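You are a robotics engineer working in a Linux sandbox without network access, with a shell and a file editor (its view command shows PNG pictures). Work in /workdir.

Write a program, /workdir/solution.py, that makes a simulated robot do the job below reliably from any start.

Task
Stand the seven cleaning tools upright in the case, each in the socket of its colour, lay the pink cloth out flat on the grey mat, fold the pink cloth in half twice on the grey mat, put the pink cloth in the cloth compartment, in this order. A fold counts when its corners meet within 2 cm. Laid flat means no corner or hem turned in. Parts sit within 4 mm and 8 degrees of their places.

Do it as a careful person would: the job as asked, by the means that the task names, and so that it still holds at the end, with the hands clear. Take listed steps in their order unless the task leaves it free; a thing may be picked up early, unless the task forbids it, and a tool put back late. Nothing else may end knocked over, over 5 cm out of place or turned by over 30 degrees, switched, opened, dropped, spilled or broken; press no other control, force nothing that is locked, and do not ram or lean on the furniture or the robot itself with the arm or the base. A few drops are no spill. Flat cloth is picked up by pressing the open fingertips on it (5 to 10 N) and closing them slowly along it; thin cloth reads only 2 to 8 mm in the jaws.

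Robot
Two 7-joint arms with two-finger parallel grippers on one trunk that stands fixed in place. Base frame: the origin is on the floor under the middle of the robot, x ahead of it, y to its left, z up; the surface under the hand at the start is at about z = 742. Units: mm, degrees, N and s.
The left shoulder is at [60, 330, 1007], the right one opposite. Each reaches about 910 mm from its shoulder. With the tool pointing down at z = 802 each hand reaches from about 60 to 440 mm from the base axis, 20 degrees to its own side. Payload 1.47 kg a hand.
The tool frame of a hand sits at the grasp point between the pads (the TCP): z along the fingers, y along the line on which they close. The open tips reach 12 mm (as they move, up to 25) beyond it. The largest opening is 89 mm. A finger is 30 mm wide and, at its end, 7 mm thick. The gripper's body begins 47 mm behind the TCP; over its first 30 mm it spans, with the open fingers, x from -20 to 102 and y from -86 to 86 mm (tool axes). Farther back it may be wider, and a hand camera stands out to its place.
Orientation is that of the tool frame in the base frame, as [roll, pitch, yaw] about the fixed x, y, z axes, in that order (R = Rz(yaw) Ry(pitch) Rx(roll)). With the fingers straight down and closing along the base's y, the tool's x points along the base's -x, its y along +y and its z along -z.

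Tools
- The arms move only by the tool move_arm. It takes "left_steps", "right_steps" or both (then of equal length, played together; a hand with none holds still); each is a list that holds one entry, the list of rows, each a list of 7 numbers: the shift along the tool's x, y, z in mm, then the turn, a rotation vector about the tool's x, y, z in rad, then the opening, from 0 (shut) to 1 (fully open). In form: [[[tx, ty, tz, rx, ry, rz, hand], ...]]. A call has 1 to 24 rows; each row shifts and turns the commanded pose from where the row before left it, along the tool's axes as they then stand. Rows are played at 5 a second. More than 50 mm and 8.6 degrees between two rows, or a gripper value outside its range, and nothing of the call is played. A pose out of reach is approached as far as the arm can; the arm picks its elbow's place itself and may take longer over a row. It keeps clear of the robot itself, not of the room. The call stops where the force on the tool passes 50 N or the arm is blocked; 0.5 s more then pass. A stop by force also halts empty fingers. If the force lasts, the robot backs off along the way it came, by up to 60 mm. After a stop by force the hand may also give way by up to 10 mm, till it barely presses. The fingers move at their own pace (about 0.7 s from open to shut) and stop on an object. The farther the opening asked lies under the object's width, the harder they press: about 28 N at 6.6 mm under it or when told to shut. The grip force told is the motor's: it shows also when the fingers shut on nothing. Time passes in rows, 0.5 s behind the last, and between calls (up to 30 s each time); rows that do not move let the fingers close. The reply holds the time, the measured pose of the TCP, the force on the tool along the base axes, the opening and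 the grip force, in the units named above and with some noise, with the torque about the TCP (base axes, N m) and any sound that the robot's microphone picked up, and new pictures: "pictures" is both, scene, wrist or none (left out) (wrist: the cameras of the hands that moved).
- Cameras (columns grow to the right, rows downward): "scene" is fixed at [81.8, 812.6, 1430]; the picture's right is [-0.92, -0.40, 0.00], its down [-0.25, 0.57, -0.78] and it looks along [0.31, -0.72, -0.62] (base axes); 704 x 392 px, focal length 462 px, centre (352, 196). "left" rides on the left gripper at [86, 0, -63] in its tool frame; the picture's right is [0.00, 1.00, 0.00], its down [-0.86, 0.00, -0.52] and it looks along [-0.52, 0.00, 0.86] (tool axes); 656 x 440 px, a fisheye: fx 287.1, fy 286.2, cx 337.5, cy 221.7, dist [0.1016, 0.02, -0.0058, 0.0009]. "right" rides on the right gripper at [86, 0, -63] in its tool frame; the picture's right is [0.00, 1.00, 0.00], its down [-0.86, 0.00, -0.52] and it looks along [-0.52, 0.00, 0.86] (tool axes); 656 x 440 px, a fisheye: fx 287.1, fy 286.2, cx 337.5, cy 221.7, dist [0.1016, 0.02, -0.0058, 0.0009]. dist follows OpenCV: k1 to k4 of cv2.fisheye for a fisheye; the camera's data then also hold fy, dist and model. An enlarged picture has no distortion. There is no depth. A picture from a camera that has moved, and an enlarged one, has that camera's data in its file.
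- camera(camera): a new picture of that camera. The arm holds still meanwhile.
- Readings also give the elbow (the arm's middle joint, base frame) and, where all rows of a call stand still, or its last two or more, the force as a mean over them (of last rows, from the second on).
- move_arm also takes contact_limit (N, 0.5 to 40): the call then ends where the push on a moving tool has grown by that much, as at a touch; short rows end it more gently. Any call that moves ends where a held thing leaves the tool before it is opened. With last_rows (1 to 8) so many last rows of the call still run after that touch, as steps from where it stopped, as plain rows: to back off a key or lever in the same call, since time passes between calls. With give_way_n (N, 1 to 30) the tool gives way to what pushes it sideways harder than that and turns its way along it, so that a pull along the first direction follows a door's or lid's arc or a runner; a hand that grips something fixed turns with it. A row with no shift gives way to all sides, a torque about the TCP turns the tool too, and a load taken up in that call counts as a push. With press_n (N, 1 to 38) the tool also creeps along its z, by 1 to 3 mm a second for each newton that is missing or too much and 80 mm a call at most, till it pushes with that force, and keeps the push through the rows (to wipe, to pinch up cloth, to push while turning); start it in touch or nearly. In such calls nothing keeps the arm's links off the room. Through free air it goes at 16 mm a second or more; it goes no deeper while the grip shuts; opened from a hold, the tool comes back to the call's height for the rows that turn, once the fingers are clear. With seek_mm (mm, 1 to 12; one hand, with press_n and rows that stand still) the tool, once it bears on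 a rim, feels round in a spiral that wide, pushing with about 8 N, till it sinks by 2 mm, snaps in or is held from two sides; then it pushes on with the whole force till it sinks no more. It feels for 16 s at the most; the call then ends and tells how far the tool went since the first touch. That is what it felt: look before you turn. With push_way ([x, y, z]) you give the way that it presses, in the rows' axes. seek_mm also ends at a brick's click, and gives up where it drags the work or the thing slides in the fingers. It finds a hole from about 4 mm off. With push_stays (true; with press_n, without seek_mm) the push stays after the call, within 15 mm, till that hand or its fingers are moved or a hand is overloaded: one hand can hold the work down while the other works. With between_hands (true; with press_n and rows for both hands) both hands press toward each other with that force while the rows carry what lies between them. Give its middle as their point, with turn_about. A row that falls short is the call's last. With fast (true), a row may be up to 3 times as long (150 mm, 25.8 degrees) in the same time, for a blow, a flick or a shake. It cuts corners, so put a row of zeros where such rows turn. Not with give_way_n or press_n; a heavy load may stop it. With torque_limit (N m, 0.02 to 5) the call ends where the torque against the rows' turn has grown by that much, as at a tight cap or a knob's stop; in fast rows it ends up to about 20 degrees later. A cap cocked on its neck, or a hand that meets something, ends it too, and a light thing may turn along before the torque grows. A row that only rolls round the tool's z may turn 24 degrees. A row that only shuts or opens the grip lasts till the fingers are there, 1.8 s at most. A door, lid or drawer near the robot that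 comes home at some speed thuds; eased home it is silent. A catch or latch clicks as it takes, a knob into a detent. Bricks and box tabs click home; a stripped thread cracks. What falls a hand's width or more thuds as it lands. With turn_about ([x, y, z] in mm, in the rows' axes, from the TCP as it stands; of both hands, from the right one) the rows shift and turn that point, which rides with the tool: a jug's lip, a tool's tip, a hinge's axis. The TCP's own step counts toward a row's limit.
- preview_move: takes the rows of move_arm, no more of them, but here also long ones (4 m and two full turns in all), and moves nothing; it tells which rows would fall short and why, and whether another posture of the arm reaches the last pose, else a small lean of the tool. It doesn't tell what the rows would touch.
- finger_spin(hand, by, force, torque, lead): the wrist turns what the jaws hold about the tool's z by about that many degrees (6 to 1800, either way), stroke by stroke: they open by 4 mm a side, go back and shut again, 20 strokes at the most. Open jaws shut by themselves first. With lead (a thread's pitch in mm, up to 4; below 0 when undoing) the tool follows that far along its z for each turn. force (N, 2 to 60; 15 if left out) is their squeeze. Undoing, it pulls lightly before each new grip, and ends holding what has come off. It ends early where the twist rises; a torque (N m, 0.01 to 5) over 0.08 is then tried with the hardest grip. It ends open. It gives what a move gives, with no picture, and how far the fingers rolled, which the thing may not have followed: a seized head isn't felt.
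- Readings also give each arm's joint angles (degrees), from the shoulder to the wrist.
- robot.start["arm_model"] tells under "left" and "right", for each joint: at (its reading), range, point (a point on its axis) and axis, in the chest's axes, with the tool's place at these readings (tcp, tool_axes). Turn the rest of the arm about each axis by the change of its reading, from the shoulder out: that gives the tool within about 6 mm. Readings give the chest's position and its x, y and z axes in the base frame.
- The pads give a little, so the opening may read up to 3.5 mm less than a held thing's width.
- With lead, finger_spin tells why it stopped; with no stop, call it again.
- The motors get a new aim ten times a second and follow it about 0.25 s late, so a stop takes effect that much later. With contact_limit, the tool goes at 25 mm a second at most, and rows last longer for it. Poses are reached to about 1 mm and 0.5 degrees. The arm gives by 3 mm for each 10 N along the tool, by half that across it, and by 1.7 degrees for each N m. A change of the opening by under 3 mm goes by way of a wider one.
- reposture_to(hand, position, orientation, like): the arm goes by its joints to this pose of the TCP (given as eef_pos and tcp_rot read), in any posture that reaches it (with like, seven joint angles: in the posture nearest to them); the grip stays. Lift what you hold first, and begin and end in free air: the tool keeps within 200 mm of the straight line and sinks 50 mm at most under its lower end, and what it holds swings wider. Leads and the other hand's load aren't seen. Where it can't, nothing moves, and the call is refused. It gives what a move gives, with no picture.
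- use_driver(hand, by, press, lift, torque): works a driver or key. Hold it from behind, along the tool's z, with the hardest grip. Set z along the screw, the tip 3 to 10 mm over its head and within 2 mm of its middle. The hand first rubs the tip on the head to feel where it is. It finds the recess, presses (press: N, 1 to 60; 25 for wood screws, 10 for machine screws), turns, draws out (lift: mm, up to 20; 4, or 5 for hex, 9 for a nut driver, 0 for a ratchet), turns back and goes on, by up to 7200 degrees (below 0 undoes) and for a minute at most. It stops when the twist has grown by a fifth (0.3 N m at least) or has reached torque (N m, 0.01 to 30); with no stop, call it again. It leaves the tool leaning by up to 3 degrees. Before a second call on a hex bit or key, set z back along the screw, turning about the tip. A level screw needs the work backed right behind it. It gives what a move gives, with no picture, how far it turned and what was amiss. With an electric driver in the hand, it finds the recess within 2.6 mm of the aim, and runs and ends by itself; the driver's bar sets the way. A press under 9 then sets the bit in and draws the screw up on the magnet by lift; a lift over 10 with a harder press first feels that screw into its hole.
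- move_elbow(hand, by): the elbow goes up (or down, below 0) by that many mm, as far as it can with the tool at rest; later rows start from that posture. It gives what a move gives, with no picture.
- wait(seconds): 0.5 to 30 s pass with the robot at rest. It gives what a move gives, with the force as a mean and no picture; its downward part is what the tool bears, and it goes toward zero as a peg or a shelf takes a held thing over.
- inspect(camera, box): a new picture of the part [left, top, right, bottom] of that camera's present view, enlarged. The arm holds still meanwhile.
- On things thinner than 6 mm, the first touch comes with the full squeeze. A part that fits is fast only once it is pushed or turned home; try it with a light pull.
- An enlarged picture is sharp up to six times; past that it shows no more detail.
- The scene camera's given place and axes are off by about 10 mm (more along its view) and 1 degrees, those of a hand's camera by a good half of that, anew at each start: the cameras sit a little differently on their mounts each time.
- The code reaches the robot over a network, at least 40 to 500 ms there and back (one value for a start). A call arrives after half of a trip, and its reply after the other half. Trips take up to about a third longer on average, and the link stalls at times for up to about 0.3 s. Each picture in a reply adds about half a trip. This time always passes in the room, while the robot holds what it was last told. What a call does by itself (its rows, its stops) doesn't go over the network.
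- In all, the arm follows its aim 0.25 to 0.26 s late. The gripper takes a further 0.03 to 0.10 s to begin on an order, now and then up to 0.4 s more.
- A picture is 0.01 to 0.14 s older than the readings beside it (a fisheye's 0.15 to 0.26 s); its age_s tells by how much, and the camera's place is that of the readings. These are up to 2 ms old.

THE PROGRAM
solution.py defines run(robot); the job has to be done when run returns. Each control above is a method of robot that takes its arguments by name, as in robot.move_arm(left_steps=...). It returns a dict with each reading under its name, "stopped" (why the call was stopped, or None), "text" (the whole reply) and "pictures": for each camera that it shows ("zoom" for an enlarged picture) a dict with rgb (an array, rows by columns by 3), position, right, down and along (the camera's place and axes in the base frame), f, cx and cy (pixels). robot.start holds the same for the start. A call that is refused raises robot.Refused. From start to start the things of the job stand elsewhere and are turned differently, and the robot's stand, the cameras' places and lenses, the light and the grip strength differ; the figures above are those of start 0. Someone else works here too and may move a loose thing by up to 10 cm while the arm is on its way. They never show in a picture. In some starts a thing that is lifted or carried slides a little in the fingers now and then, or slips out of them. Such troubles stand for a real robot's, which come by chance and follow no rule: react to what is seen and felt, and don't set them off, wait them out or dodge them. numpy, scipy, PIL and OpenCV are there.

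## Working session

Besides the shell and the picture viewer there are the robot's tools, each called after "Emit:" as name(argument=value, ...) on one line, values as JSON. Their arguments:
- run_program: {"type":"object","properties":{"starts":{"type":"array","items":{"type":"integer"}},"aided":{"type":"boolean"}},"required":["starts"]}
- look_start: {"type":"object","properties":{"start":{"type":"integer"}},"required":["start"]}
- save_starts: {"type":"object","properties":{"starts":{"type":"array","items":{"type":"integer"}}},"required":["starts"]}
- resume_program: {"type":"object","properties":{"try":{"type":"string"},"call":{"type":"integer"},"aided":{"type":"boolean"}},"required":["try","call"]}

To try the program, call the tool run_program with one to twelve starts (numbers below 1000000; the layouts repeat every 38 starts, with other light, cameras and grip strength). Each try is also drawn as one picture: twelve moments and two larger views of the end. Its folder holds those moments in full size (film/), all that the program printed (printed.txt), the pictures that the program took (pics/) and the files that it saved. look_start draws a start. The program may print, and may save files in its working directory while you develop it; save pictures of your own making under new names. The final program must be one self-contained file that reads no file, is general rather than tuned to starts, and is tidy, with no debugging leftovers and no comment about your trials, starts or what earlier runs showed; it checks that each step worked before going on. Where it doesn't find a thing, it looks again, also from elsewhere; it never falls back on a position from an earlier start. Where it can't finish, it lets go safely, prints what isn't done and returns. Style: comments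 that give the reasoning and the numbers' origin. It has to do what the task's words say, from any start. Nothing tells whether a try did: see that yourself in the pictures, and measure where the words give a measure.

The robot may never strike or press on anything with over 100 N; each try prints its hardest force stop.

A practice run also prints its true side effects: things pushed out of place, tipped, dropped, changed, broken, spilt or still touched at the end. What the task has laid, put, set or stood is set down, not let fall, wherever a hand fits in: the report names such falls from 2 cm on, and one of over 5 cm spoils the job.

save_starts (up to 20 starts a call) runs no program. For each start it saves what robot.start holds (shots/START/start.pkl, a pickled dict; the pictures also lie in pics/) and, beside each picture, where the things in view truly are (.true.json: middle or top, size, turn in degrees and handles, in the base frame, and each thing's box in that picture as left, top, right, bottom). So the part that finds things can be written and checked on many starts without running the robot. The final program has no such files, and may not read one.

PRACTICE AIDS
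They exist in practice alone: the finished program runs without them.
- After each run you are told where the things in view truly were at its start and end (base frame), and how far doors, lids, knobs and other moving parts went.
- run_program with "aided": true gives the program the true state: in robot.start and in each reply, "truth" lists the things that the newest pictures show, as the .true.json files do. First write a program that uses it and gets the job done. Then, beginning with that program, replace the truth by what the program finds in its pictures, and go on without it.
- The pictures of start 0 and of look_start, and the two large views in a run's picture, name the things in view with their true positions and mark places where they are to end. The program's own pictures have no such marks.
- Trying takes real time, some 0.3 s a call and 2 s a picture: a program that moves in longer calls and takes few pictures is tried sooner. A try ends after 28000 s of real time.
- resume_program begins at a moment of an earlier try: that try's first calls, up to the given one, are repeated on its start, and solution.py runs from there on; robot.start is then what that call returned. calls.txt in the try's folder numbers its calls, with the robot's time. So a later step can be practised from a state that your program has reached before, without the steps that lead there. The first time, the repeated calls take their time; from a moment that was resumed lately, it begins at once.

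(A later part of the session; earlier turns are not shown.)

```bash
cd /workdir && cat src/60_cloth.py src/65_fold.py src/70_run.py
```

```text
# ------------------------------------------------------------------------------------------
# Spreading the cloth
# ------------------------------------------------------------------------------------------
# Standing on their corners, the fingers take the cloth along; standing flat, they often slide.
INWARD_TILT = (12, 20, 28)
ANY_TILT = (*INWARD_TILT, 0, -12, -22, -32)
# Ways of laying hanging cloth down, as (distance from the end, height, lean). The hands go
# further than the cloth is long, so that its end is dragged a little and can't tuck under.
STRIP_PATH = ((420, 370, 0), (310, 325, 0), (170, 225, 0), (0, 150, 0))
TRIANGLE_PATH = ((300, 230, 0), (215, 180, 0), (100, 110, 0), (25, 45, 15), (0, 15, 25))
SHEET_PATH = ((290, 235, 0), (215, 190, 0), (100, 115, 0), (25, 50, -10), (-8, 28, -20), (0, 10, -15))


def rectangle(near, far, half):
    return np.array([(near, -half), (far, -half), (far, half), (near, half)], float)


# Where the cloth ends up, from the line between the hands.
TRIANGLE = np.array([(0, -150), (0, 150), (200, 0)])
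SHEET = rectangle(-70, CLOTH_SIZE - 25, HALF)       # with room to pull it smooth
SHEET_TURNS = np.arange(-10, 11, 5)     # more would not fit on the mat


class Spreader(Handler):
    """Gets the cloth from any heap to lying flat on the mat.

    One hand takes it beside a free corner and draws it out into a strip, whose far end is the
    opposite corner. Laid down by these two, it forms a triangle with a third corner at the apex.
    Held beside two neighbouring corners, it hangs open and is laid out."""

    def __init__(self, site):
        super().__init__(site)
        self.known_corners = []     # where the last step has left corners of the cloth
        self.pulls = []             # the ends of the laid sheet that are yet to be pulled
        self.relaid = False         # whether the last step was to lay it out by two corners

    def overview(self, hand):
        """A view from over the mat, and the cloth's rough outline in it."""
        rig, mat = self.rig, self.site.mat
        if not self.holding(rig.other(hand)):
            rig.rest(rig.other(hand))
        with suppress(FellShort):
            rig.move(hand.to(hand.view_pose(at_height(mat.middle, MAT_Z), 420, above=18), OPEN))
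        rig.settle()
        return Outline.seen(hand.look(), mat.middle, 450)

    def look(self, hand=None, heights=False):
        """The outline of the cloth on the mat; its heights take three more views."""
        rig, hand = self.rig, hand or self.rig.right
        outline = self.overview(hand)
        if outline is None or np.any(np.abs(self.site.mat.to_local(outline.middle)) > MAT_SIZE / 2):
            raise Astray("the cloth is not on the mat")
        view = hand.look_closely(outline.grown(12))
        outline = Outline.seen(view, outline.middle, 240) or outline
        if heights:
            others = []
            for slant, aside in ((28, 0), (-12, 26), (-12, -26)):
                rig.move(hand.to(hand.view_pose(at_height(outline.middle, MAT_Z), 380, slant, above=18, aside=aside)))
                rig.settle()
                others.append(hand.look_closely(outline.grown(20)))
            outline.measure_heights(view, others)
        return outline

    def likelihood(self, corner):
        return corner.promise + any(length(corner.at - known) < 45 for known in self.known_corners) / 2

    def pair_holds(self, edges, tilts, sides=(1, -1)):
        """(cost, hold) for the ways in which the two hands can pinch pleats into two edges.
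        The cloth is to trail to the left (side 1) or the right (-1) of the line between them."""
        middle, line = (edges[0].middle + edges[1].middle) / 2, bearing(edges[1].middle - edges[0].middle)
        ahead = np.mean([hand.heading(middle) for hand in self.rig.hands])
        hands = self.rig.hands[::-1] if wrap(line - ahead) > 0 else self.rig.hands
        for cost, poses in self.pinches({hand: pleat_poses(edge, tilts) for hand, edge in zip(hands, edges)}):
            for side in sides:
                yield cost, Hold(Frame(middle, line + 90 * side), poses)

    def plans(self, holds, turns, shape, path, sequel=lambda goal: 0):
        """(cost, hold, goal) for laying each hold down with each turn that leaves the arms
        uncrossed. sequel gives what the next step will cost from there."""
        places = {}
        for (cost, hold), turn in itertools.product(holds, turns):
            tips = {hand: hold.frame.to_local(pose.to_base(TIP)) for hand, pose in hold.poses.items()}
            if tips[self.rig.left][1] * np.cos(np.radians(turn)) <= 0:
                continue
            if turn not in places:
                strain, goal = self.place(turn, shape, {hand: [tip, tip + (0.85 * path[0][0], 0)] for hand, tip in tips.items()})
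                places[turn] = strain + sequel(goal), goal.middle
            strain, middle = places[turn]
            yield cost + strain, hold, Frame(middle, wrap(turn, hold.frame.turn))

    def first_hold(self, outline):
        """The best one-handed hold beside a free corner, and whether that corner lies back along
        the outline (way 1) or ahead (-1). Failing that, a hold away from any corner."""
        edges, options = [], []
        for corner, way in itertools.product(outline.corners[:5], (1, -1)):
            edge, doubt = outline.edge(corner.along + way * OFF_CORNER)
            short = max(OFF_CORNER - corner.runs[int(way < 0)], 0)
            edges.append((doubt - 2 * self.likelihood(corner) + short / 30, edge, way))
        for along in np.arange(0, len(outline.points) * OUTLINE_PITCH, 30):
            edges.append((*outline.edge(along)[::-1], 1))
        for doubt, edge, way in sorted(edges, key=lambda entry: entry[0]):
            if len(options) < 12 and outline.off_corners(edge):
                options += [(doubt + cost / 20 + way * hand.side / 10 + hand.side / 10, Hold(edge, poses), way)
                            for hand in self.rig.hands for cost, poses in self.pinches({hand: pleat_poses(edge, ANY_TILT)})]
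        if not options:
            raise Astray("no edge of the cloth can be reached")
        return min(options, key=lambda option: option[0])[1:]

    def draw_out(self, hold, twist):
        """Lifts the cloth by one hand and drags its lower end into the other one's reach."""
        (hand,), hold, plans = hold.poses, hold.moved(hold.present), []
        for turn in range(50, 151, 10):
            cost, goal = self.place(-hand.side * turn, [(80, 0), (200, -90), (200, 90), (300, -90), (300, 90), (370, 0)],
                                    {hand: [(0, 0), (360, 0)], self.rig.other(hand): [(200, -50), (200, 50)]})
            plans += [(cost + abs(turn - 100) / 100 + abs(off) / 30,
                       Hold(Frame(hold.frame.middle, hold.frame.turn + twist + off), hold.poses), goal)
                      for off in range(-60, 61, 20)]
        hold, goal = self.choose(plans, STRIP_PATH, "draw the cloth out")
        self.hoist(hold, goal, *STRIP_PATH[0][:2], over=80)
        self.lay(hold, goal, STRIP_PATH)
        return goal

    def far_edges(self, hand, strip):
        """Looks at the free end of a strip for places beside the corner there, which may be
        curled or half hidden. This hold only has to stretch the strip, so any near it will do."""
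        end = strip.to_base((220, 0))
        with suppress(FellShort):
            self.rig.move(hand.to(hand.view_pose(at_height(end, MAT_Z), 300, 10), OPEN))
        self.rig.settle()
        outline = Outline.seen(hand.look_closely(at_height(strip.to_base(rectangle(60, 340, 130)), MAT_Z)), end, 200)
        if outline is None:
            raise Slipped("the cloth is not where it was laid")
        distances = length(outline.points - strip.middle) * (strip.to_local(outline.points)[:, 0] > 60)
        if distances.max() < 140:
            raise Setback("the cloth hangs bunched up")
        ends = [corner.along for corner in outline.corners
                if corner.promise > 0.2 and length(corner.at - strip.middle) > distances.max() - 15]
        edges = [outline.edge(along + way * OFF_CORNER) for along in (*ends, np.argmax(distances) * OUTLINE_PITCH) for way in (1, -1)]
        log('far', distances.max(), [(round(c.promise, 2), strip.to_local(c.at), c.runs) for c in outline.corners if c.along in ends], [round(e[1], 2) for e in edges])
        return outline, [edge for edge, _ in sorted(edges, key=lambda option: option[1]) if outline.off_corners(edge)]

    def apex_edges(self, hand):
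        """Looks for the free corner at the end of the hem that begins by the other hand, and for
        the place beside it on its other hem."""
        outline, edges = self.look(hand), []
        for corner in outline.corners:
            offset = self.rig.other(hand).tip[:2] - corner.at
            facing = corner.sides @ unit(offset)
            edge, doubt = outline.edge(corner.along + (1, -1)[np.argmin(facing)] * OFF_CORNER)
            if corner.promise > 0.2 and 170 < length(offset) < 280 and facing.max() > 0.9 and doubt < 0.7:
                log('apex', corner.promise, length(offset), facing, doubt)
                edges.append((abs(length(offset) - 245) / 40 + doubt - corner.promise, edge))
        return outline, [edge for _, edge in sorted(edges, key=lambda option: option[0])]

    def join(self, anchor, outline, edges, side, width, turns, shape, path, sequel=lambda goal: 0):
        """The free hand joins the anchoring one on one of these edges, and they lay the cloth
        down, trailing to the left (side 1) or right (-1) of the line from the anchor to the
        other hand. Returns hold and goal, or None if there is no way to."""
        first, = anchor.poses
        second = self.rig.other(first)
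        for edge in edges:
            line = bearing(edge.middle - first.tip[:2])
            frame = Frame((edge.middle + first.tip[:2]) / 2, line + 90 * side)
            options = self.pinches({first: [(0, first.pose)], second: pleat_poses(edge, ANY_TILT)})
            for _, poses in sorted(options, key=lambda option: option[0]):
                # Each hand will turn its pleat to run toward the other.
                twists = {first: line - anchor.present.turn, second: line + 180 - edge.turn}
                slack = Hold(frame, {hand: Pose.putting(TIP, at_height(pose.to_base(TIP), MAT_Z), pose.yaw + wrap(twists[hand]),
                                                        INWARD_TILT[0] * toward(line + 180 * (hand is second)))
                                     for hand, pose in poses.items()})
                plans = self.plans([(0, slack.widened((width - slack.width) / 2))],
                                   turns + 90 * (side - first.side), shape, path, sequel)
                try:
                    hold, goal = self.choose(plans, path, "lay the cloth down")
                except NoRoom:
                    continue
                self.pinch(self.hover(Hold(frame, poses), outline))
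                return self.lay_taut(hold, goal, path), goal
        return None

    def lay_taut(self, hold, goal, path):
        back, height = path[1][0], path[0][1]
        slack = hold.widened((length(self.rig.left.tip - self.rig.right.tip) - hold.width) / 2 - 6)
        self.hoist(slack, goal, back, height, over=HALF / 2)
        hold = self.stretch(hold, goal, back, height)
        self.lay(hold, goal, path)
        return hold

    def leave_sheet(self, hold, goal):
        self.unpinch(hold, goal)
        self.pulls, self.known_corners = [goal.turn + 180, goal.turn], []

    def open_up(self, outline):
        """From a heap by way of strip and triangle to the open sheet."""
        anchor, way = self.first_hold(outline)
        first, = anchor.poses
        second = self.rig.other(first)

        def apex_cost(goal):
            """Will the second arm get past the first one to the apex?"""
            tips = {first: (0, 150 * way), second: (160, -20 * way)}
            poses = {hand: Pose.putting(TIP, at_height(goal.to_base(tip), MAT_Z + HOVER * (hand is second)),
                                        hand.heading(goal.middle)) for hand, tip in tips.items()}
            return (max(40 - arm_clearance(poses, 0), 0) / 10
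                    + max(length((poses[second].tcp - second.shoulder)[:2]) - 660, 0) / 15)

        log('anchor', first.name, way, anchor.frame.middle)
        self.pinch(self.hover(anchor, outline))
        self.known_corners = []
        for twist in (0, 60, -60):
            seen = self.far_edges(second, self.draw_out(anchor, twist))
            if self.join(anchor, *seen, way, 300, way * np.arange(-40, 21, 10), TRIANGLE, TRIANGLE_PATH, apex_cost):
                self.known_corners = [second.tip[:2]]
                self.release([second])
                laid = self.join(anchor, *self.apex_edges(second), -way, 245, SHEET_TURNS, SHEET, SHEET_PATH)
                return self.leave_sheet(*laid) if laid else self.release([first])
            self.rig.rest(second)
        raise Setback("the second hand found no place on the cloth")

    def lay_by_end(self, outline):
        """Lays the cloth out anew from two free corners with a whole hem between them, held
        beside them on their other hems. Tells whether there were such corners."""
        options = []
        for first, second in outline.hems():
            edges, doubts = zip(outline.edge(first.along - OFF_CORNER), outline.edge(second.along + OFF_CORNER))
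            likelihood = self.likelihood(first) + self.likelihood(second)
            log('end', first.at, second.at, doubts, likelihood)
            # On a cloth that is nearly open, even a curled corner is surely one of its own.
            if max(doubts) < 1 + outline.share and likelihood > 1 - outline.share:
                plans = self.plans(self.pair_holds(edges, ANY_TILT, (1,)), np.r_[SHEET_TURNS, SHEET_TURNS + 180], SHEET, SHEET_PATH)
                with suppress(NoRoom):
                    options.append((sum(doubts) - likelihood, *self.choose(plans, SHEET_PATH, "lay the cloth out")))
        if options:
            _, hold, goal = min(options, key=lambda option: option[0])
            self.pinch(self.hover(hold, outline))
            self.leave_sheet(self.lay_taut(hold, goal, SHEET_PATH), goal)
        return bool(options)

    def on_mat(self, points, margin=0.0):
        return np.all(np.abs(self.site.mat.to_local(points)) < MAT_SIZE / 2 - margin)

    def pull(self, outline, k):
        """Slides the sheet by the corners of one side, as far as the mat allows. The mat holds
        the rest back, which takes out ridges and unrolls a hem that is tucked under."""
        frame = Frame(outline.mid_side(k).to_base((20, 0)), outline.mid_side(k).turn)
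        poses = {}
        for hand in self.rig.hands:
            outward = wrap(frame.turn + 90, 90 * hand.side, 180)
            place = frame.middle + (outline.sides[k] / 2 - 37) * toward(outward)
            beside = outline.points[np.abs((outline.points - place) @ toward(outward)) < 2]
            place = place + (frame.to_local(beside)[:, 0].min() + 18) * toward(frame.turn)
            poses[hand] = Pose.putting(TIP, at_height(place, MAT_Z + 6), outward, -INWARD_TILT[0] * toward(outward))
        hold = Hold(frame, poses)
        ways = [way for way in range(15, 111, 5) if way == 15 or self.on_mat(outline.points - (way + 20) * toward(frame.turn))]
        plans = [(-way / 20, hold, Frame(frame.to_base((-way, 0)), frame.turn)) for way in ways]
        goal = self.choose(plans, ((0, 0, 0),), "pull the cloth smooth")[1]
        log('pull', frame.turn, length(goal.middle - frame.middle))
        self.press(self.hover(Hold(frame, hold.at(frame)), outline, 0), DRAW)
        self.draw(poses, frame, length(goal.middle - frame.middle), np.clip((CLOTH_SIZE + 10 - outline.sides[k]) / 2, 3, 12))

    def is_flat(self, outline):
        """A hem turned in takes 20 mm off two sides, and a corner turned in leaves 15 missing.
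        While a pull is still to come, even low ridges are not put up with."""
        log('flat?', outline.share, outline.sides, outline.missing)
        leeway = 0.5 if self.pulls else 1.0
        return (outline.share > 0.96 and np.all(np.abs(outline.sides - CLOTH_SIZE) < 12 * leeway)
                and outline.missing.max() < 9 * leeway and self.on_mat(outline.points))

    def spread(self, outline):
        """Takes the cloth one step nearer to lying flat."""
        if self.pulls and outline.share > 0.7:
            return self.pull(outline, outline.side_before(self.pulls.pop(0)))
        self.pulls, outline = [], self.look(heights=True)
        # If laying it out by two corners has left it doubled, they were not its own.
        self.relaid = (outline.share > 0.7 or not self.relaid) and self.lay_by_end(outline)
        if not self.relaid:
            self.open_up(outline)

    def fetch(self):
        """Brings the cloth from wherever it lies to the middle of the mat."""
        site, rig = self.site, self.rig
        rig.rest(rig.right)
        outline = site.search(rig.left, lambda view: Outline.seen(view, site.mat.to_base(TABLE_FROM_MAT.mean(axis=0)), 480), "cloth")
        middle = outline.points.mean(axis=0)
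        places = (middle + np.array([0.0, 0.4, 0.8])[:, None, None] * (outline.points[::150] - middle)).reshape(-1, 2)
        for place, hand in itertools.product(places[site.on_table(places, 30)], rig.hands):
            heading, point = hand.heading(place), at_height(place, site.ground(place))
            options = [(0, Pose.putting(finger_reach(PINCH_GAP) * UP, point + corner_drop(tilt) * UP, heading, tilt * toward(heading)))
                       for tilt in (*INWARD_TILT, -12, 40)]
            for _, poses in self.pinches({hand: options}):
                hold = Hold(Frame(place, heading), poses)
                self.pinch(self.hover(hold, outline))
                return self.let_go()
        raise Setback("the cloth is out of reach")

    def let_go(self):
        """Lays what the hands hold on the mat and takes them clear. It is lowered on a slope,
        since it would coil up into a tight heap if it came straight down."""
        rig, mat = self.rig, self.site.mat
        hands = [hand for hand in rig.hands if self.holding(hand)]
        for hand in rig.hands:
            if hand not in hands:
                rig.move(hand.to(gap=max(hand.asked_gap, 20)))
                rig.rest(hand)
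        if hands:
            middle = np.mean([hand.tip for hand in hands], axis=0)
            way, height = (np.array([115, -115 * hands[0].side]), 360) if len(hands) == 1 else (np.array([100, 0]), 240)
            stations = at_height(middle, MAT_Z + height), at_height(mat.middle + way, MAT_Z + height), at_height(mat.middle - way, MAT_Z + 22)
            rig.move(*(together({hand: hand.tip_pose(hand.tip - middle + station, hand.pose.yaw) for hand in hands}, stride=20)
                       for station in stations))
            self.release(hands)
        for hand in hands:
            rig.rest(hand)


# ------------------------------------------------------------------------------------------
# Folding the cloth and putting it away
# ------------------------------------------------------------------------------------------
FOLD_PATH = ((205, 140, 0), (185, 112, 0), (130, 72, 0), (65, 30, 20), (0, 10, 35))
PACKET_PATH = ((175, 160, 0), (165, 135, 0), (130, 105, 0), (80, 65, 0), (25, 25, 0), (0, 10, 0))
PLEAT = 15.0        # how far the fold lies behind the fingertips that lay it down
OBLONG = rectangle(-PLEAT, HALF - PLEAT, HALF)
PACKET = rectangle(-PLEAT, HALF - PLEAT, HALF / 2)
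PACKET_GAP, PACKET_BITE = 62.0, 48.0


class Folder(Spreader):
    """Each fold is made by lifting the cloth at the middles of two opposite sides, so that its
    halves hang side by side, and drawing it down again. That creases it along the fold only."""

    def __init__(self, site):
        super().__init__(site)
        self.trails = []        # for each fold made so far, the bearing from it to the free edges

    def is_folded(self, outline, times):
        """Corners that are 20 mm apart would make a side 10 mm longer or leave as much missing."""
        nominal = np.array([HALF, HALF, CLOTH_SIZE / times, CLOTH_SIZE / times])
        if len(self.trails) == times: log('folded?', times, outline.sides, outline.missing)
        return (len(self.trails) >= times and np.all(np.abs(np.sort(outline.sides) - nominal) < 20)
                and outline.missing.max() < 14)

    def plan_fold(self, plans, layers):
        """Hold and goal for a fold. The lower half takes the longer way from the fingers to the
        mat, by 3.5 mm for each layer, so the pleats are made half that far off the middle."""
        hold, goal = self.choose(plans, FOLD_PATH, "fold the cloth")
        log('fold', layers, hold.frame.turn, goal.turn, [length(p.lean) for p in hold.poses.values()])
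        return hold.moved(Frame(hold.frame.to_base((1.75 * layers, 0)), hold.frame.turn)), goal

    def drape(self, hold, goal):
        self.hoist(hold, goal, *FOLD_PATH[0][:2], over=0)
        self.lay(hold, goal, FOLD_PATH)
        self.release(hold.poses)

    def fold_once(self, outline):
        """The folded cloth is laid down turned, such that the arms can get at its long sides."""
        def next_cost(goal):
            edges = Frame(goal.to_base((-PLEAT, 0)), goal.turn), Frame(goal.to_base((HALF - PLEAT, 0)), goal.turn + 180)
            return 2 * min((cost for cost, _ in self.pair_holds(edges, INWARD_TILT)), default=np.inf)

        holds = [option for k in (0, 1) for option in self.pair_holds((outline.mid_side(k), outline.mid_side(k + 2)), ANY_TILT)]
        turns = [turn + quarter for turn in range(20, 71, 10) for quarter in range(0, 360, 90)]
        hold, goal = self.plan_fold(self.plans(holds, turns, OBLONG, FOLD_PATH, next_cost), 1)
        self.pinch(self.hover(hold, outline))
        self.drape(hold, goal)
        self.trails, self.known_corners = [goal.turn], goal.to_base(OBLONG[1:3])

    def bare_strip(self, hand, hems):
        """How far inward of that side the cloth begins under the hand's fingers, and how wide
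        its lower layer lies bare there. The upper hem shows on it as a dark line."""
        inward, along = np.arange(-15, 45, 0.25), FOLD_GAP / 2 + np.arange(8)
        grid = at_height(hems.to_base(np.stack(np.meshgrid(inward, np.r_[-along, along]), axis=-1)), MAT_Z + 1)
        self.rig.settle()
        view = hand.look_closely(grid)
        light = view.resample(view.rgb.sum(axis=2), grid) * (view.resample(pinkness(view), grid) > 0)
        lit = light > np.maximum(0.75 * maximum_filter1d(light, 24), 0.6 * np.median(light[:, -80:], axis=1)[:, None])
        edges = np.argmax(lit, axis=1)
        lines = np.argmax(~lit & (inward > inward[edges, None]), axis=1)
        widths = np.maximum(inward[lines] - inward[edges], 0)
        return np.median(inward[edges].reshape(2, -1), axis=1).max(), np.median(widths.reshape(2, -1), axis=1).min()

    def bare_lower_hem(self, hand, pose, hems):
        """Fingers take along only the layer that they touch, so they have to stand on the lower
        one. Draws the upper one back till there is room for that, and returns the pose there."""
        rig, inward = self.rig, at_height(toward(hems.turn), 0)
        for draws in range(4):
            edge, width = self.bare_strip(hand, hems)
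            log('bare', edge, width)
            if width >= 3 or draws == 3:
                return pose + edge * inward
            self.press({hand: pose + (edge + 18) * inward}, DRAW)
            rig.move(hand.to(hand.pose + 11 * inward, stride=3), press_n=DRAW)
            rig.move(hand.to(hand.pose + 20 * UP, stride=10), hand.to(pose + HOVER * UP))

    def fold_again(self, outline):
        def next_cost(goal):
            return min((cost for cost, _ in self.packet_holds(Frame(goal.to_base((-PLEAT, 0)), goal.turn))), default=np.inf)

        spine, hems = (outline.mid_side(outline.side_before(self.trails[0]) + k) for k in (0, 2))
        # At the hems the fingers stand only 2.5 mm within the edge.
        holds = self.pair_holds((spine, Frame(hems.to_base((-3.5, 0)), hems.turn)), INWARD_TILT)
        hold, goal = self.plan_fold(self.plans(holds, range(0, 360, 15), PACKET, FOLD_PATH, next_cost), 2)
        poses = self.hover(hold, outline, FOLD_GAP)
        hand = min(poses, key=lambda hand: length(poses[hand].tcp[:2] - hems.middle))
        poses[hand] = self.bare_lower_hem(hand, poses[hand], hems)
        self.pinch(poses)
        self.drape(replace(hold, poses=poses), goal)
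        self.trails[1:] = [goal.turn]
        self.known_corners = [goal.to_base((HALF - PLEAT, hold.frame.to_local(hems.middle)[1]))]

    def packet_holds(self, spine):
        """(cost, hold) for the left hand across the last fold, one finger beside the cloth: that
        is the one edge by which all four layers come along."""
        place = at_height(spine.to_base((PACKET_BITE - PACKET_GAP / 2, 0)), MAT_Z)
        options = [(abs(tilt) / 5, Pose.putting(finger_reach(PACKET_GAP) * UP, place + corner_drop(tilt) * UP,
                                                spine.turn + 90 * side, tilt * toward(spine.turn + 90)))
                   for tilt in (0, 10, -10, 20, -20) for side in (1, -1)]
        frame = Frame(place[:2], spine.turn)
        return [(cost, Hold(frame, poses)) for cost, poses in self.pinches({self.rig.left: options}, PACKET_GAP)]

    def stow(self, outline):
        """Draws the packet into the compartment over a wall that has no tools behind it."""
        site, hand = self.site, self.rig.left
        spine = outline.mid_side(outline.side_before(self.trails[1]))
        middle = site.case.to_base(COMPARTMENT_AT)
        goals = [Frame(middle - 50 * toward(turn), turn) for turn in site.case.turn + np.array([-90, 0, 90])]
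        plans = [(cost + length(goal.middle - hand.shoulder[:2]) / 200 + length(goal.to_base((120, 0)) - hand.shoulder[:2]) / 200, hold, goal)
                 for cost, hold in self.packet_holds(spine) for goal in goals]
        hold, goal = self.choose(plans, PACKET_PATH, "put the cloth away")
        log('stow', hold.frame.turn, goal.turn, [length(p.lean) for p in hold.poses.values()])
        self.press(self.hover(hold, outline, PACKET_GAP), 10)
        # The finger on the cloth stays where it is, so that it doesn't shift the top layer.
        self.gather([hand], 10, at_height((PACKET_GAP / 2 - 4) * toward(spine.turn), 0))
        hold = hold.moved(hold.present)
        self.rig.move(together(hold.at(hold.frame, 25, 80), stride=20), together(hold.at(hold.frame, 60, 150), stride=20))
        load = level_grid(hand.tip, 80, hand.tip[2] - 125, 20)
        site.travel(hand, hold.at(goal, *PACKET_PATH[0])[hand], load=load)
        self.check_hold([hand])
        self.lay(hold, goal, PACKET_PATH)
        self.release([hand])

    def is_stowed(self):
        site, hand = self.site, self.rig.left
        middle = at_height(site.case.to_base(COMPARTMENT_AT), CASE_FLOOR)
        self.rig.move(hand.to(hand.view_pose(middle, 330, above=18), OPEN))
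        self.rig.settle()
        outline = Outline.seen(hand.look_closely(level_grid(middle, 130, CASE_FLOOR, 130)), middle, 160, CASE_FLOOR + 5)
        log('stowed?', outline.sides, outline.missing, np.abs(site.case.to_local(outline.points) - COMPARTMENT_AT).max(axis=0))
        return outline is not None and np.abs(site.case.to_local(outline.points) - COMPARTMENT_AT).max() < COMPARTMENT_SIZE / 2 + 5

    def step(self):
        """Looks at the cloth and does what comes next. Tells whether that has finished the job.
        A fold that has come out badly is spread out again."""
        try:
            outline = self.look()
            if self.is_folded(outline, 2):
                self.stow(outline)
                return self.is_stowed()
            if self.is_folded(outline, 1):
                self.fold_again(outline)
            elif self.is_flat(outline):
                self.fold_once(outline)
            else:
                self.trails = []
                self.spread(outline)
        except Astray:
            self.trails = []
            self.fetch()
        return False


# ------------------------------------------------------------------------------------------
# The job
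# ------------------------------------------------------------------------------------------
def run(robot):
    troubles = Setback, robot.Refused

    def make_safe(let_go):
        for _ in range(3):
            try:
                return let_go()
            except troubles as trouble:
                print(f"While letting go: {trouble}")

    def persist(step, let_go, tries):
        """Repeats a step, each time from a new look, till it tells that its work is done."""
        for _ in range(tries):
            try:
                if step():
                    return True
            except troubles as trouble:
                print(f"Setback: {trouble}")
                make_safe(let_go)
        return False

    site = Site(Rig(robot))
    packer, folder = Packer(site), Folder(site)
    packed = persist(site.survey, packer.let_go, 3) and persist(packer.step, packer.let_go, 14)
    stowed = packed and persist(folder.step, folder.let_go, 24)
    # The cloth has been carried past the tools, so they get a last look.
    packed = persist(packer.step, packer.let_go, 4) if stowed else packed
    make_safe(packer.let_go)

    undone = [f"stand the {kind.name} in its socket" for kind in KINDS if not (packed or site.packed(kind))]
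    if not stowed:
        undone += ["lay the cloth out flat and fold it", "fold it a second time", "put it in its compartment"][len(folder.trails):]
    print("Not done: " + "; ".join(undone) if undone else "The kit is packed.")
```

```bash
cd /workdir && cat src/10_base.py src/20_rig.py
```

```text
"""Packs the cleaning kit: seven tools into their sockets, then the cloth, spread and folded.

Everything is found with the two hand cameras, which are first calibrated on the case's
coloured rings. Every step is a loop of look, act, look again, so a thing that was moved or
that slipped is simply found anew. Lengths are in mm and angles in degrees, in the base frame.
"""
import itertools
from contextlib import suppress
from dataclasses import dataclass, replace
from functools import cached_property, lru_cache

import cv2
import numpy as np
from scipy.ndimage import gaussian_filter1d, map_coordinates, maximum_filter1d
from scipy.optimize import least_squares
from scipy.spatial import cKDTree
from scipy.spatial.transform import Rotation

# ------------------------------------------------------------------------------------------
# The workplace and the things (sizes as measured; their places are always looked for)
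# ------------------------------------------------------------------------------------------
TABLE_Z = 740.0
MAT_Z = 742.0
MAT_SIZE = np.array([380.0, 360.0])
TABLE_FROM_MAT = np.array([[-210.0, -192.0], [320.0, 650.0]])     # its corners; a wall is behind
CASE_SIZE = np.array([298.0, 188.0])
CASE_TOP = 770.0
CASE_FLOOR = 746.0
COMPARTMENT_AT = np.array([55.0, 0.0])     # in the case's axes, x along its length
COMPARTMENT_SIZE = 180.0
RING_WIDTH = 4.0
SOCKET_PLAY = 1.0                   # a socket's radius exceeds its tool's by this much
CLOTH_SIZE = 275.0                  # as it lies; it stretches to 280
HALF = CLOTH_SIZE / 2
CLOTH_HUE = 335.0
UP = np.array([0.0, 0.0, 1.0])


@dataclass(frozen=True)
class Kind:
    """A cleaning tool: a coloured cylinder with a neutral top, and the socket it belongs in."""
    name: str
    hue: float          # of body and ring, in white light
    socket: tuple       # in the case's axes
    radius: float
    rims: tuple         # (radius, height) of each edge round it, from the top of the body up

    @property
    def body(self):
        return self.rims[0][1]

    @property
    def height(self):
        return self.rims[-1][1]

    @property
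    def shoulder(self):
        """The height up to which it has its full width."""
        return max(height for radius, height in self.rims if radius >= self.radius)


KINDS = (       # in packing order: those held lowest go first, while there is most room
    Kind("green gel pot", 129, (-69, 23), 18, ((18.3, 44), (18.3, 54.5), (16.8, 56))),
    Kind("purple dropper bottle", 268, (-122, -62), 13, ((13, 52), (7, 58.5), (7, 68), (2.5, 79))),
    Kind("yellow keyboard brush", 42, (-69, 69), 10, ((10, 58), (8.2, 66), (8, 86))),
    Kind("blue screen spray", 222, (-122, 62), 16, ((16, 74), (8, 82), (6, 86), (6, 96), (5, 97))),
    Kind("teal lens pen", 181, (-69, -69), 9.5, ((9.8, 64), (9.8, 74.5), (8.3, 76))),
    Kind("orange swab tube", 19, (-69, -26), 12, ((12.3, 72), (12.3, 82.5), (10.8, 84))),
    Kind("red air duster", 2, (-122, 0), 17, ((17, 82), (8, 90), (6, 94), (6, 104), (5, 105))),
)


class Setback(Exception):
    """A step did not go as planned; its caller makes things safe, looks and tries again."""


class FellShort(Setback):
    """An arm could not get to its pose, or was held off by the other one."""


class NoRoom(Setback):
    """No way to do a step has both room and reach; nothing has moved yet."""


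class Astray(Setback):
    """The cloth has to be brought back to the middle of the mat."""


class Slipped(Setback):
    """What a hand held has left it."""


# ------------------------------------------------------------------------------------------
# Geometry
# ------------------------------------------------------------------------------------------
def toward(angle):
    """The level unit vector (or vectors) with that bearing."""
    angle = np.radians(angle)
    return np.stack([np.cos(angle), np.sin(angle)], axis=-1)


def bearing(vector):
    return float(np.degrees(np.arctan2(vector[1], vector[0])))


def wrap(angle, middle=0.0, period=360.0):
    """The equivalent angle nearest to middle."""
    return (angle - middle + period / 2) % period - period / 2 + middle


def length(vectors):
    return np.linalg.norm(vectors, axis=-1)


def unit(vectors):
    return vectors / np.maximum(np.linalg.norm(vectors, axis=-1, keepdims=True), 1e-9)


def at_height(points, z):
    points = np.asarray(points, float)[..., :2]
    return np.concatenate([points, np.full(points.shape[:-1] + (1,), float(z))], axis=-1)


def outside(*excess):
    """The distance from a box or cylinder, given by how much a point exceeds each extent."""
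    excess = np.array(excess)
    return np.linalg.norm(np.maximum(excess, 0), axis=0) + np.minimum(excess.max(axis=0), 0)


@dataclass(frozen=True)
class Frame:
    """Where something lies on the table and how it is turned."""
    middle: np.ndarray
    turn: float

    def to_base(self, local):
        return self.middle + np.asarray(local) @ toward([self.turn, self.turn + 90])

    def to_local(self, points):
        return (np.asarray(points)[..., :2] - self.middle) @ toward([self.turn, self.turn + 90]).T

    def corners(self, size):
        return self.to_base(np.array([[-1, -1], [1, -1], [1, 1], [-1, 1]]) * size / 2)


@dataclass(frozen=True)
class Pose:
    """A hand's pose. From straight down, with its camera on the side that yaw points to, the
    fingers swing out along the level vector lean, by as many degrees as that is long. Unlike
    roll, pitch and yaw these numbers blend smoothly, and yaw tells which way the wrist turns."""
    tcp: np.ndarray
    yaw: float
    lean: np.ndarray = (0.0, 0.0)

    @cached_property
    def axes(self):
        swing = Rotation.from_rotvec([self.lean[1], -self.lean[0], 0], degrees=True)
        return (swing * Rotation.from_euler("xz", [180, self.yaw], degrees=True)).as_matrix()

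    @classmethod
    def putting(cls, local, point, yaw, lean=(0.0, 0.0)):
        """The pose that puts a point given in the tool's axes on a point in the room."""
        return cls(point - cls(point, yaw, lean).axes @ local, yaw, lean)

    def __add__(self, shift):
        return Pose(self.tcp + shift, self.yaw, self.lean)

    def moved_with(self, start, end):
        """The same pose on a thing that has moved from one frame on the table to another."""
        turn = Frame(np.zeros(2), end.turn - start.turn)
        return Pose(at_height(end.to_base(start.to_local(self.tcp)), self.tcp[2]),
                    self.yaw + turn.turn, turn.to_base(self.lean))

    def to_base(self, local):
        return self.tcp + np.asarray(local) @ self.axes.T

    def to_local(self, points):
        return (points - self.tcp) @ self.axes


# ------------------------------------------------------------------------------------------
# Pictures
# ------------------------------------------------------------------------------------------
class View:
    """A picture with its camera, corrected by mount (a shift and a turn in the camera's axes)
    and by white (the colour in which it shows a neutral surface)."""

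    def __init__(self, picture, mount, white=1.0):
        self.picture, self.white = picture, white
        given = np.array([picture["right"], picture["down"], picture["along"]])
        self.position = picture["position"] + mount[:3] @ given
        self.axes = Rotation.from_rotvec(mount[3:] @ given, degrees=True).apply(given)
        self.focal = np.array([picture["f"], picture.get("fy", picture["f"])])
        self.centre = np.array([picture["cx"], picture["cy"]]) - 0.75       # as array indices
        self.size = np.array(picture["rgb"].shape[1::-1])

    @cached_property
    def rgb(self):
        return (np.asarray(self.picture["rgb"]) / self.white).astype(np.float32)

    def _image_radius(self, angle):
        if self.picture.get("model") != "fisheye":
            return np.tan(np.minimum(angle, 1.5))
        return angle * np.polyval([*self.picture["dist"][::-1], 1.0], angle ** 2)

    def project(self, points):
        seen = (np.asarray(points) - self.position) @ self.axes.T
        angle = np.arctan2(length(seen[..., :2]), seen[..., 2])
        return self.centre + self.focal * unit(seen[..., :2]) * self._image_radius(angle)[..., None]

    def on_level(self, pixels, z):
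        """Where the rays of these pixels meet the level z."""
        offset = (pixels - self.centre) / self.focal
        angles = np.linspace(0, 1.5, 1500)
        angle = np.interp(length(offset), self._image_radius(angles), angles)[..., None]
        rays = np.concatenate([unit(offset) * np.sin(angle), np.cos(angle)], axis=-1) @ self.axes
        return self.position + rays * (z - self.position[2]) / rays[..., 2:]

    def shows(self, points):
        pixels = self.project(points)
        return np.all((pixels >= 0) & (pixels <= self.size - 1), axis=-1)

    def sample(self, image, points):
        """A one-channel image's values where these points appear (0 outside the picture)."""
        pixels = self.project(points)
        return map_coordinates(image, [pixels[..., 1], pixels[..., 0]], order=1)

    def resample(self, image, grid):
        """The image as it falls on a grid of points, such as that of level_grid."""
        pixels = self.project(grid).astype(np.float32)
        return cv2.remap(image, pixels[..., 0], pixels[..., 1], cv2.INTER_LINEAR)


def level_grid(middle, half, z, pitch):
    """A square of points round middle; x grows with the column and y with the row."""
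    steps = np.arange(-half, half + pitch / 2, pitch)
    return at_height(np.stack(np.meshgrid(steps, steps), axis=-1) + middle[:2], z)


def peak(image):
    return np.unravel_index(np.argmax(image), image.shape)


# ------------------------------------------------------------------------------------------
# The robot
# ------------------------------------------------------------------------------------------
OPEN = 89.0
STRIDE = 48.0       # mm and degrees per row, just under the limits of move_arm
SWING = 8.3
ROWS_PER_CALL = 24
TIP = np.array([0.0, 0.0, 25.0])    # between the fingertips of a hand opened by up to 40 mm
# From the arm model: the last bend lies 247 mm behind the TCP and 76 mm off the tool's axis,
# and gets at most 649 mm from the shoulder. Near that end the arm is slow, so less is used.
WRIST_BACK, WRIST_ASIDE, ARM_LENGTH = 247.0, 76.0, 636.0
UPPER_ARM, FOREARM, ARM_FOLDED = 297.0, 352.0, 200.0
NEAREST = 250.0         # the hand meets its own arm when it comes much nearer to the shoulder
WRIST_TURN = 160.0      # the last joint turns 175 degrees either way; the elbow's swing uses some
EASY_POSTURE = [-20, -27, 0, 130, 0, 75, 0]     # elbow up, wrist mid-range


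class Hand:
    """One arm with its gripper and camera."""

    def __init__(self, rig, name, side):
        self.rig, self.name, self.side = rig, name, side
        self.shoulder = np.array([60.0, 330.0 * side, 1007.0])
        self.asked_gap = OPEN
        self.mount, self.white = np.zeros(6), np.ones(3)
        view = View(rig.robot.start["pictures"][name], self.mount)
        self.camera_at = self.pose.to_local(view.position)
        self.camera_axes = view.axes @ self.pose.axes

    def reading(self, name):
        return self.rig.reply[f"{self.name}_{name}"]

    @property
    def gap(self):
        return self.reading("finger_gap")

    @property
    def pose(self):
        tcp = np.array(self.reading("eef_pos"), float)
        axes = Rotation.from_euler("xyz", self.reading("tcp_rot"), degrees=True).as_matrix()
        lean = np.degrees(np.arccos(np.clip(-axes[2, 2], -1, 1))) * toward(bearing(axes[:, 2]))
        upright = Rotation.from_rotvec([-lean[1], lean[0], 0], degrees=True)
        # The last joint tells how far the wrist is wound up from the arm's own direction.
        wound = self.heading(tcp) + self.side * self.reading("joint angles")[6]
        return Pose(tcp, wrap(bearing(upright.apply(axes[:, 0])), wound), lean)

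    @property
    def tip(self):
        return self.pose.to_base(TIP)

    @property
    def rest_pose(self):
        """High, near and on its own side: out of the other hand's way and view."""
        return Pose(np.array([360.0, 500.0 * self.side, 1030.0]), 25.0 * self.side)

    def heading(self, point):
        return bearing(point[:2] - self.shoulder[:2])

    def reaches(self, pose, spare=0.0):
        back = pose.to_local(self.shoulder) + WRIST_BACK * UP
        span = np.hypot(back[2], length(back[:2]) - WRIST_ASIDE)
        wound = abs(wrap(pose.yaw - self.heading(pose.tcp)))
        # With the hand in line with the forearm the wrist would have to flip, so keep it bent.
        # The raised elbow makes the forearm up to 62 degrees steeper than the arm as a whole.
        bend = (np.degrees(np.arctan2(length(back[:2]) - WRIST_ASIDE, -back[2]))
                - np.interp(span, [200, 400, 600, 650], [62, 55, 28, 10]))
        clear = length((pose.to_base(-120 * UP) - self.shoulder)[:2]) >= NEAREST
        return ARM_FOLDED <= span <= ARM_LENGTH - spare and wound <= WRIST_TURN and bend >= 12 and clear

    def to(self, pose=None, gap=None, stride=STRIDE, rows=1):
        """One leg of a move. Those of the two hands are played together when joined by |."""
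        return {self: (pose, gap, stride, rows)}

    def tip_pose(self, point, yaw, lean=(0.0, 0.0)):
        """The fingertips at point, with a lean as near to this one as the arm allows."""
        for extra in sorted(range(-45, 91, 3), key=abs):
            pose = Pose.putting(TIP, point, yaw, lean + extra * toward(self.heading(point)))
            if self.reaches(pose):
                return pose
        raise Setback(f"the {self.name} hand can't reach {np.round(point)}")

    def raised(self, pose, by):
        """That pose higher up, leaning out further if the arm needs it."""
        return self.tip_pose(pose.to_base(TIP) + by * UP, pose.yaw, pose.lean)

    def view_pose(self, target, distance, slant=0.0, twist=0.0, above=14.0, aside=0.0):
        """A pose whose camera sees target from that distance, from slant degrees off the
        vertical on the shoulder's side (or as near to that as the arm gets) and aside to the right.
        The target shows above the picture's middle, since the fingers fill the lower part."""
        heading = self.heading(target)
        sight = np.array([0, -np.sin(np.radians(above)), np.cos(np.radians(above))]) @ self.camera_axes
        upright = Pose(target, heading + twist).axes @ sight
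        own_lean = np.degrees(np.arccos(-upright[2])) * unit(upright[:2])
        for further, angle in itertools.product((0, 50, 100, 150, 200),
                                                sorted(range(-36, 57, 4), key=lambda a: abs(a - slant))):
            pose = Pose.putting(self.camera_at + (distance + further) * sight, target, heading + twist,
                                angle * toward(heading) + aside * toward(heading + 90) - own_lean)
            if self.reaches(pose, spare=10):
                return pose
        raise Setback(f"the {self.name} hand can't get a view of {np.round(target)}")

    def look(self):
        return View(self.rig.robot.camera(camera=self.name)["pictures"][self.name], self.mount, self.white)

    def look_closely(self, points):
        """An enlarged picture that takes in these points, as far as they are in view."""
        pose = self.pose
        right, down, along = self.camera_axes @ pose.axes.T
        whole = View(dict(self.rig.robot.start["pictures"][self.name], right=right, down=down,
                          along=along, position=pose.to_base(self.camera_at)), self.mount)
        pixels = whole.project(points).reshape(-1, 2)
        low = np.clip(pixels.min(axis=0) - 4, 0, whole.size - 40)
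        high = np.clip(pixels.max(axis=0) + 4, low + 39, whole.size - 1)
        reply = self.rig.robot.inspect(camera=self.name, box=[int(v) for v in (*low, *high)])
        return View(reply["pictures"]["zoom"], self.mount, self.white)


class Rig:
    """Turns poses into the robot's rows and keeps its latest readings."""

    def __init__(self, robot):
        self.robot = robot
        self.reply = robot.start
        self.left, self.right = self.hands = Hand(self, "left", 1), Hand(self, "right", -1)

    def other(self, hand):
        return self.right if hand is self.left else self.left

    def _rows(self, legs):
        """Rows for each hand that takes part, and the pose that each row ends in."""
        hands = [hand for hand in self.hands if any(hand in leg for leg in legs)]
        states = {hand: [np.r_[hand.pose.tcp, hand.pose.yaw, hand.pose.lean, hand.asked_gap]]
                  for hand in hands}
        for leg in legs:
            ends = {hand: states[hand][-1].copy() for hand in hands}
            count = 1
            for hand, (pose, gap, stride, rows) in leg.items():
                if pose is not None:
                    ends[hand][:6] = *pose.tcp, wrap(pose.yaw, hand.heading(pose.tcp)), *pose.lean
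                if gap is not None:
                    ends[hand][6] = gap
                change = ends[hand] - states[hand][-1]
                count = max(count, rows, length(change[:3]) / stride,
                            (abs(change[3]) + length(change[4:6])) / SWING)
            for hand in hands:
                states[hand] += list(np.linspace(states[hand][-1], ends[hand], int(np.ceil(count)) + 1)[1:])
        rows, poses = {}, {}
        for hand in hands:
            path = [Pose(state[:3], state[3], state[4:6]) for state in states[hand]]
            rows[hand] = [np.r_[a.to_local(b.tcp), Rotation.from_matrix(a.axes.T @ b.axes).as_rotvec(),
                                np.clip(state[6] / OPEN, 0, 1)].round(6).tolist()
                          for a, b, state in zip(path, path[1:], states[hand][1:])]
            poses[hand] = path[1:]
        return rows, poses

    def _raise_elbows(self, legs):
        """Move by move an elbow sags outward. Reaching out from there would wind the shoulder
        up to its stop, so the elbow is raised before a long move."""
        for hand in self.hands:
            goals = [leg[hand][0] for leg in legs if hand in leg and leg[hand][0]]
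            lift, roll = np.radians(hand.reading("joint angles")[1:3])
            sag = np.degrees(np.arcsin(abs(np.sin(lift) * np.sin(roll))))
            wound_up = lift < 0 and np.cos(roll) < 0
            if sag > 20 and not wound_up and any(length(goal.tcp - hand.pose.tcp) > 100 for goal in goals):
                self.reply = self.robot.move_elbow(hand=hand.name, by=200)

    def move(self, *legs, **options):
        """Plays the legs. Returns whether a touch (contact_limit) ended them early; any other
        early end is a Setback."""
        if not options:
            self._raise_elbows(legs)
        rows, poses = self._rows(legs)
        count = len(next(iter(rows.values())))
        # Rows go on from the commanded pose, which a loaded arm misses by up to 1 mm per N.
        leeway = {hand: 15 + length(np.array(hand.reading("force"))) for hand in rows}
        for first in range(0, count, ROWS_PER_CALL):
            last = min(first + ROWS_PER_CALL, count)
            steps = {f"{hand.name}_steps": [rows[hand][first:last]] for hand in rows}
            self.reply = self.robot.move_arm(**steps, **options)
            stopped = self.reply["stopped"]
            if stopped and ("as much as was asked" in stopped or "seek_mm" in options):
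                return True
            if stopped:
                raise (Slipped if "left the tool" in stopped else Setback)(stopped)
            for hand in rows:
                # A row out of reach ends a call without a stop. Pressing moves the hand too.
                if "press_n" not in options and length(hand.pose.tcp - poses[hand][last - 1].tcp) > leeway[hand]:
                    raise FellShort(f"the {hand.name} arm fell short")
                hand.asked_gap = rows[hand][last - 1][6] * OPEN
        return False

    def settle(self):
        """The arm lags by 0.25 s and a picture is as old again, so wait before measuring."""
        self.reply = self.robot.wait(seconds=0.5)

    def rest(self, hand):
        """Takes an empty hand up and aside, and undoes any twist that its arm has gathered."""
        pose = hand.rest_pose
        if hand.pose.tcp[2] < 940:
            with suppress(FellShort):       # the other arm may be overhead
                self.move(hand.to(hand.raised(hand.pose, 950 - hand.pose.tcp[2])))
        twist = np.abs(np.subtract(hand.reading("joint angles"), EASY_POSTURE))[[0, 2, 4, 6]]
        if np.any(twist > [120, 90, 70, 130]):
            angles = Rotation.from_matrix(pose.axes).as_euler("xyz", degrees=True)
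            self.reply = self.robot.reposture_to(hand=hand.name, position=pose.tcp.tolist(),
                                                 orientation=angles.tolist(), like=EASY_POSTURE)
        if length(hand.pose.tcp - pose.tcp) > 20 or hand.asked_gap < OPEN - 1:
            self.move(hand.to(pose, OPEN))
```

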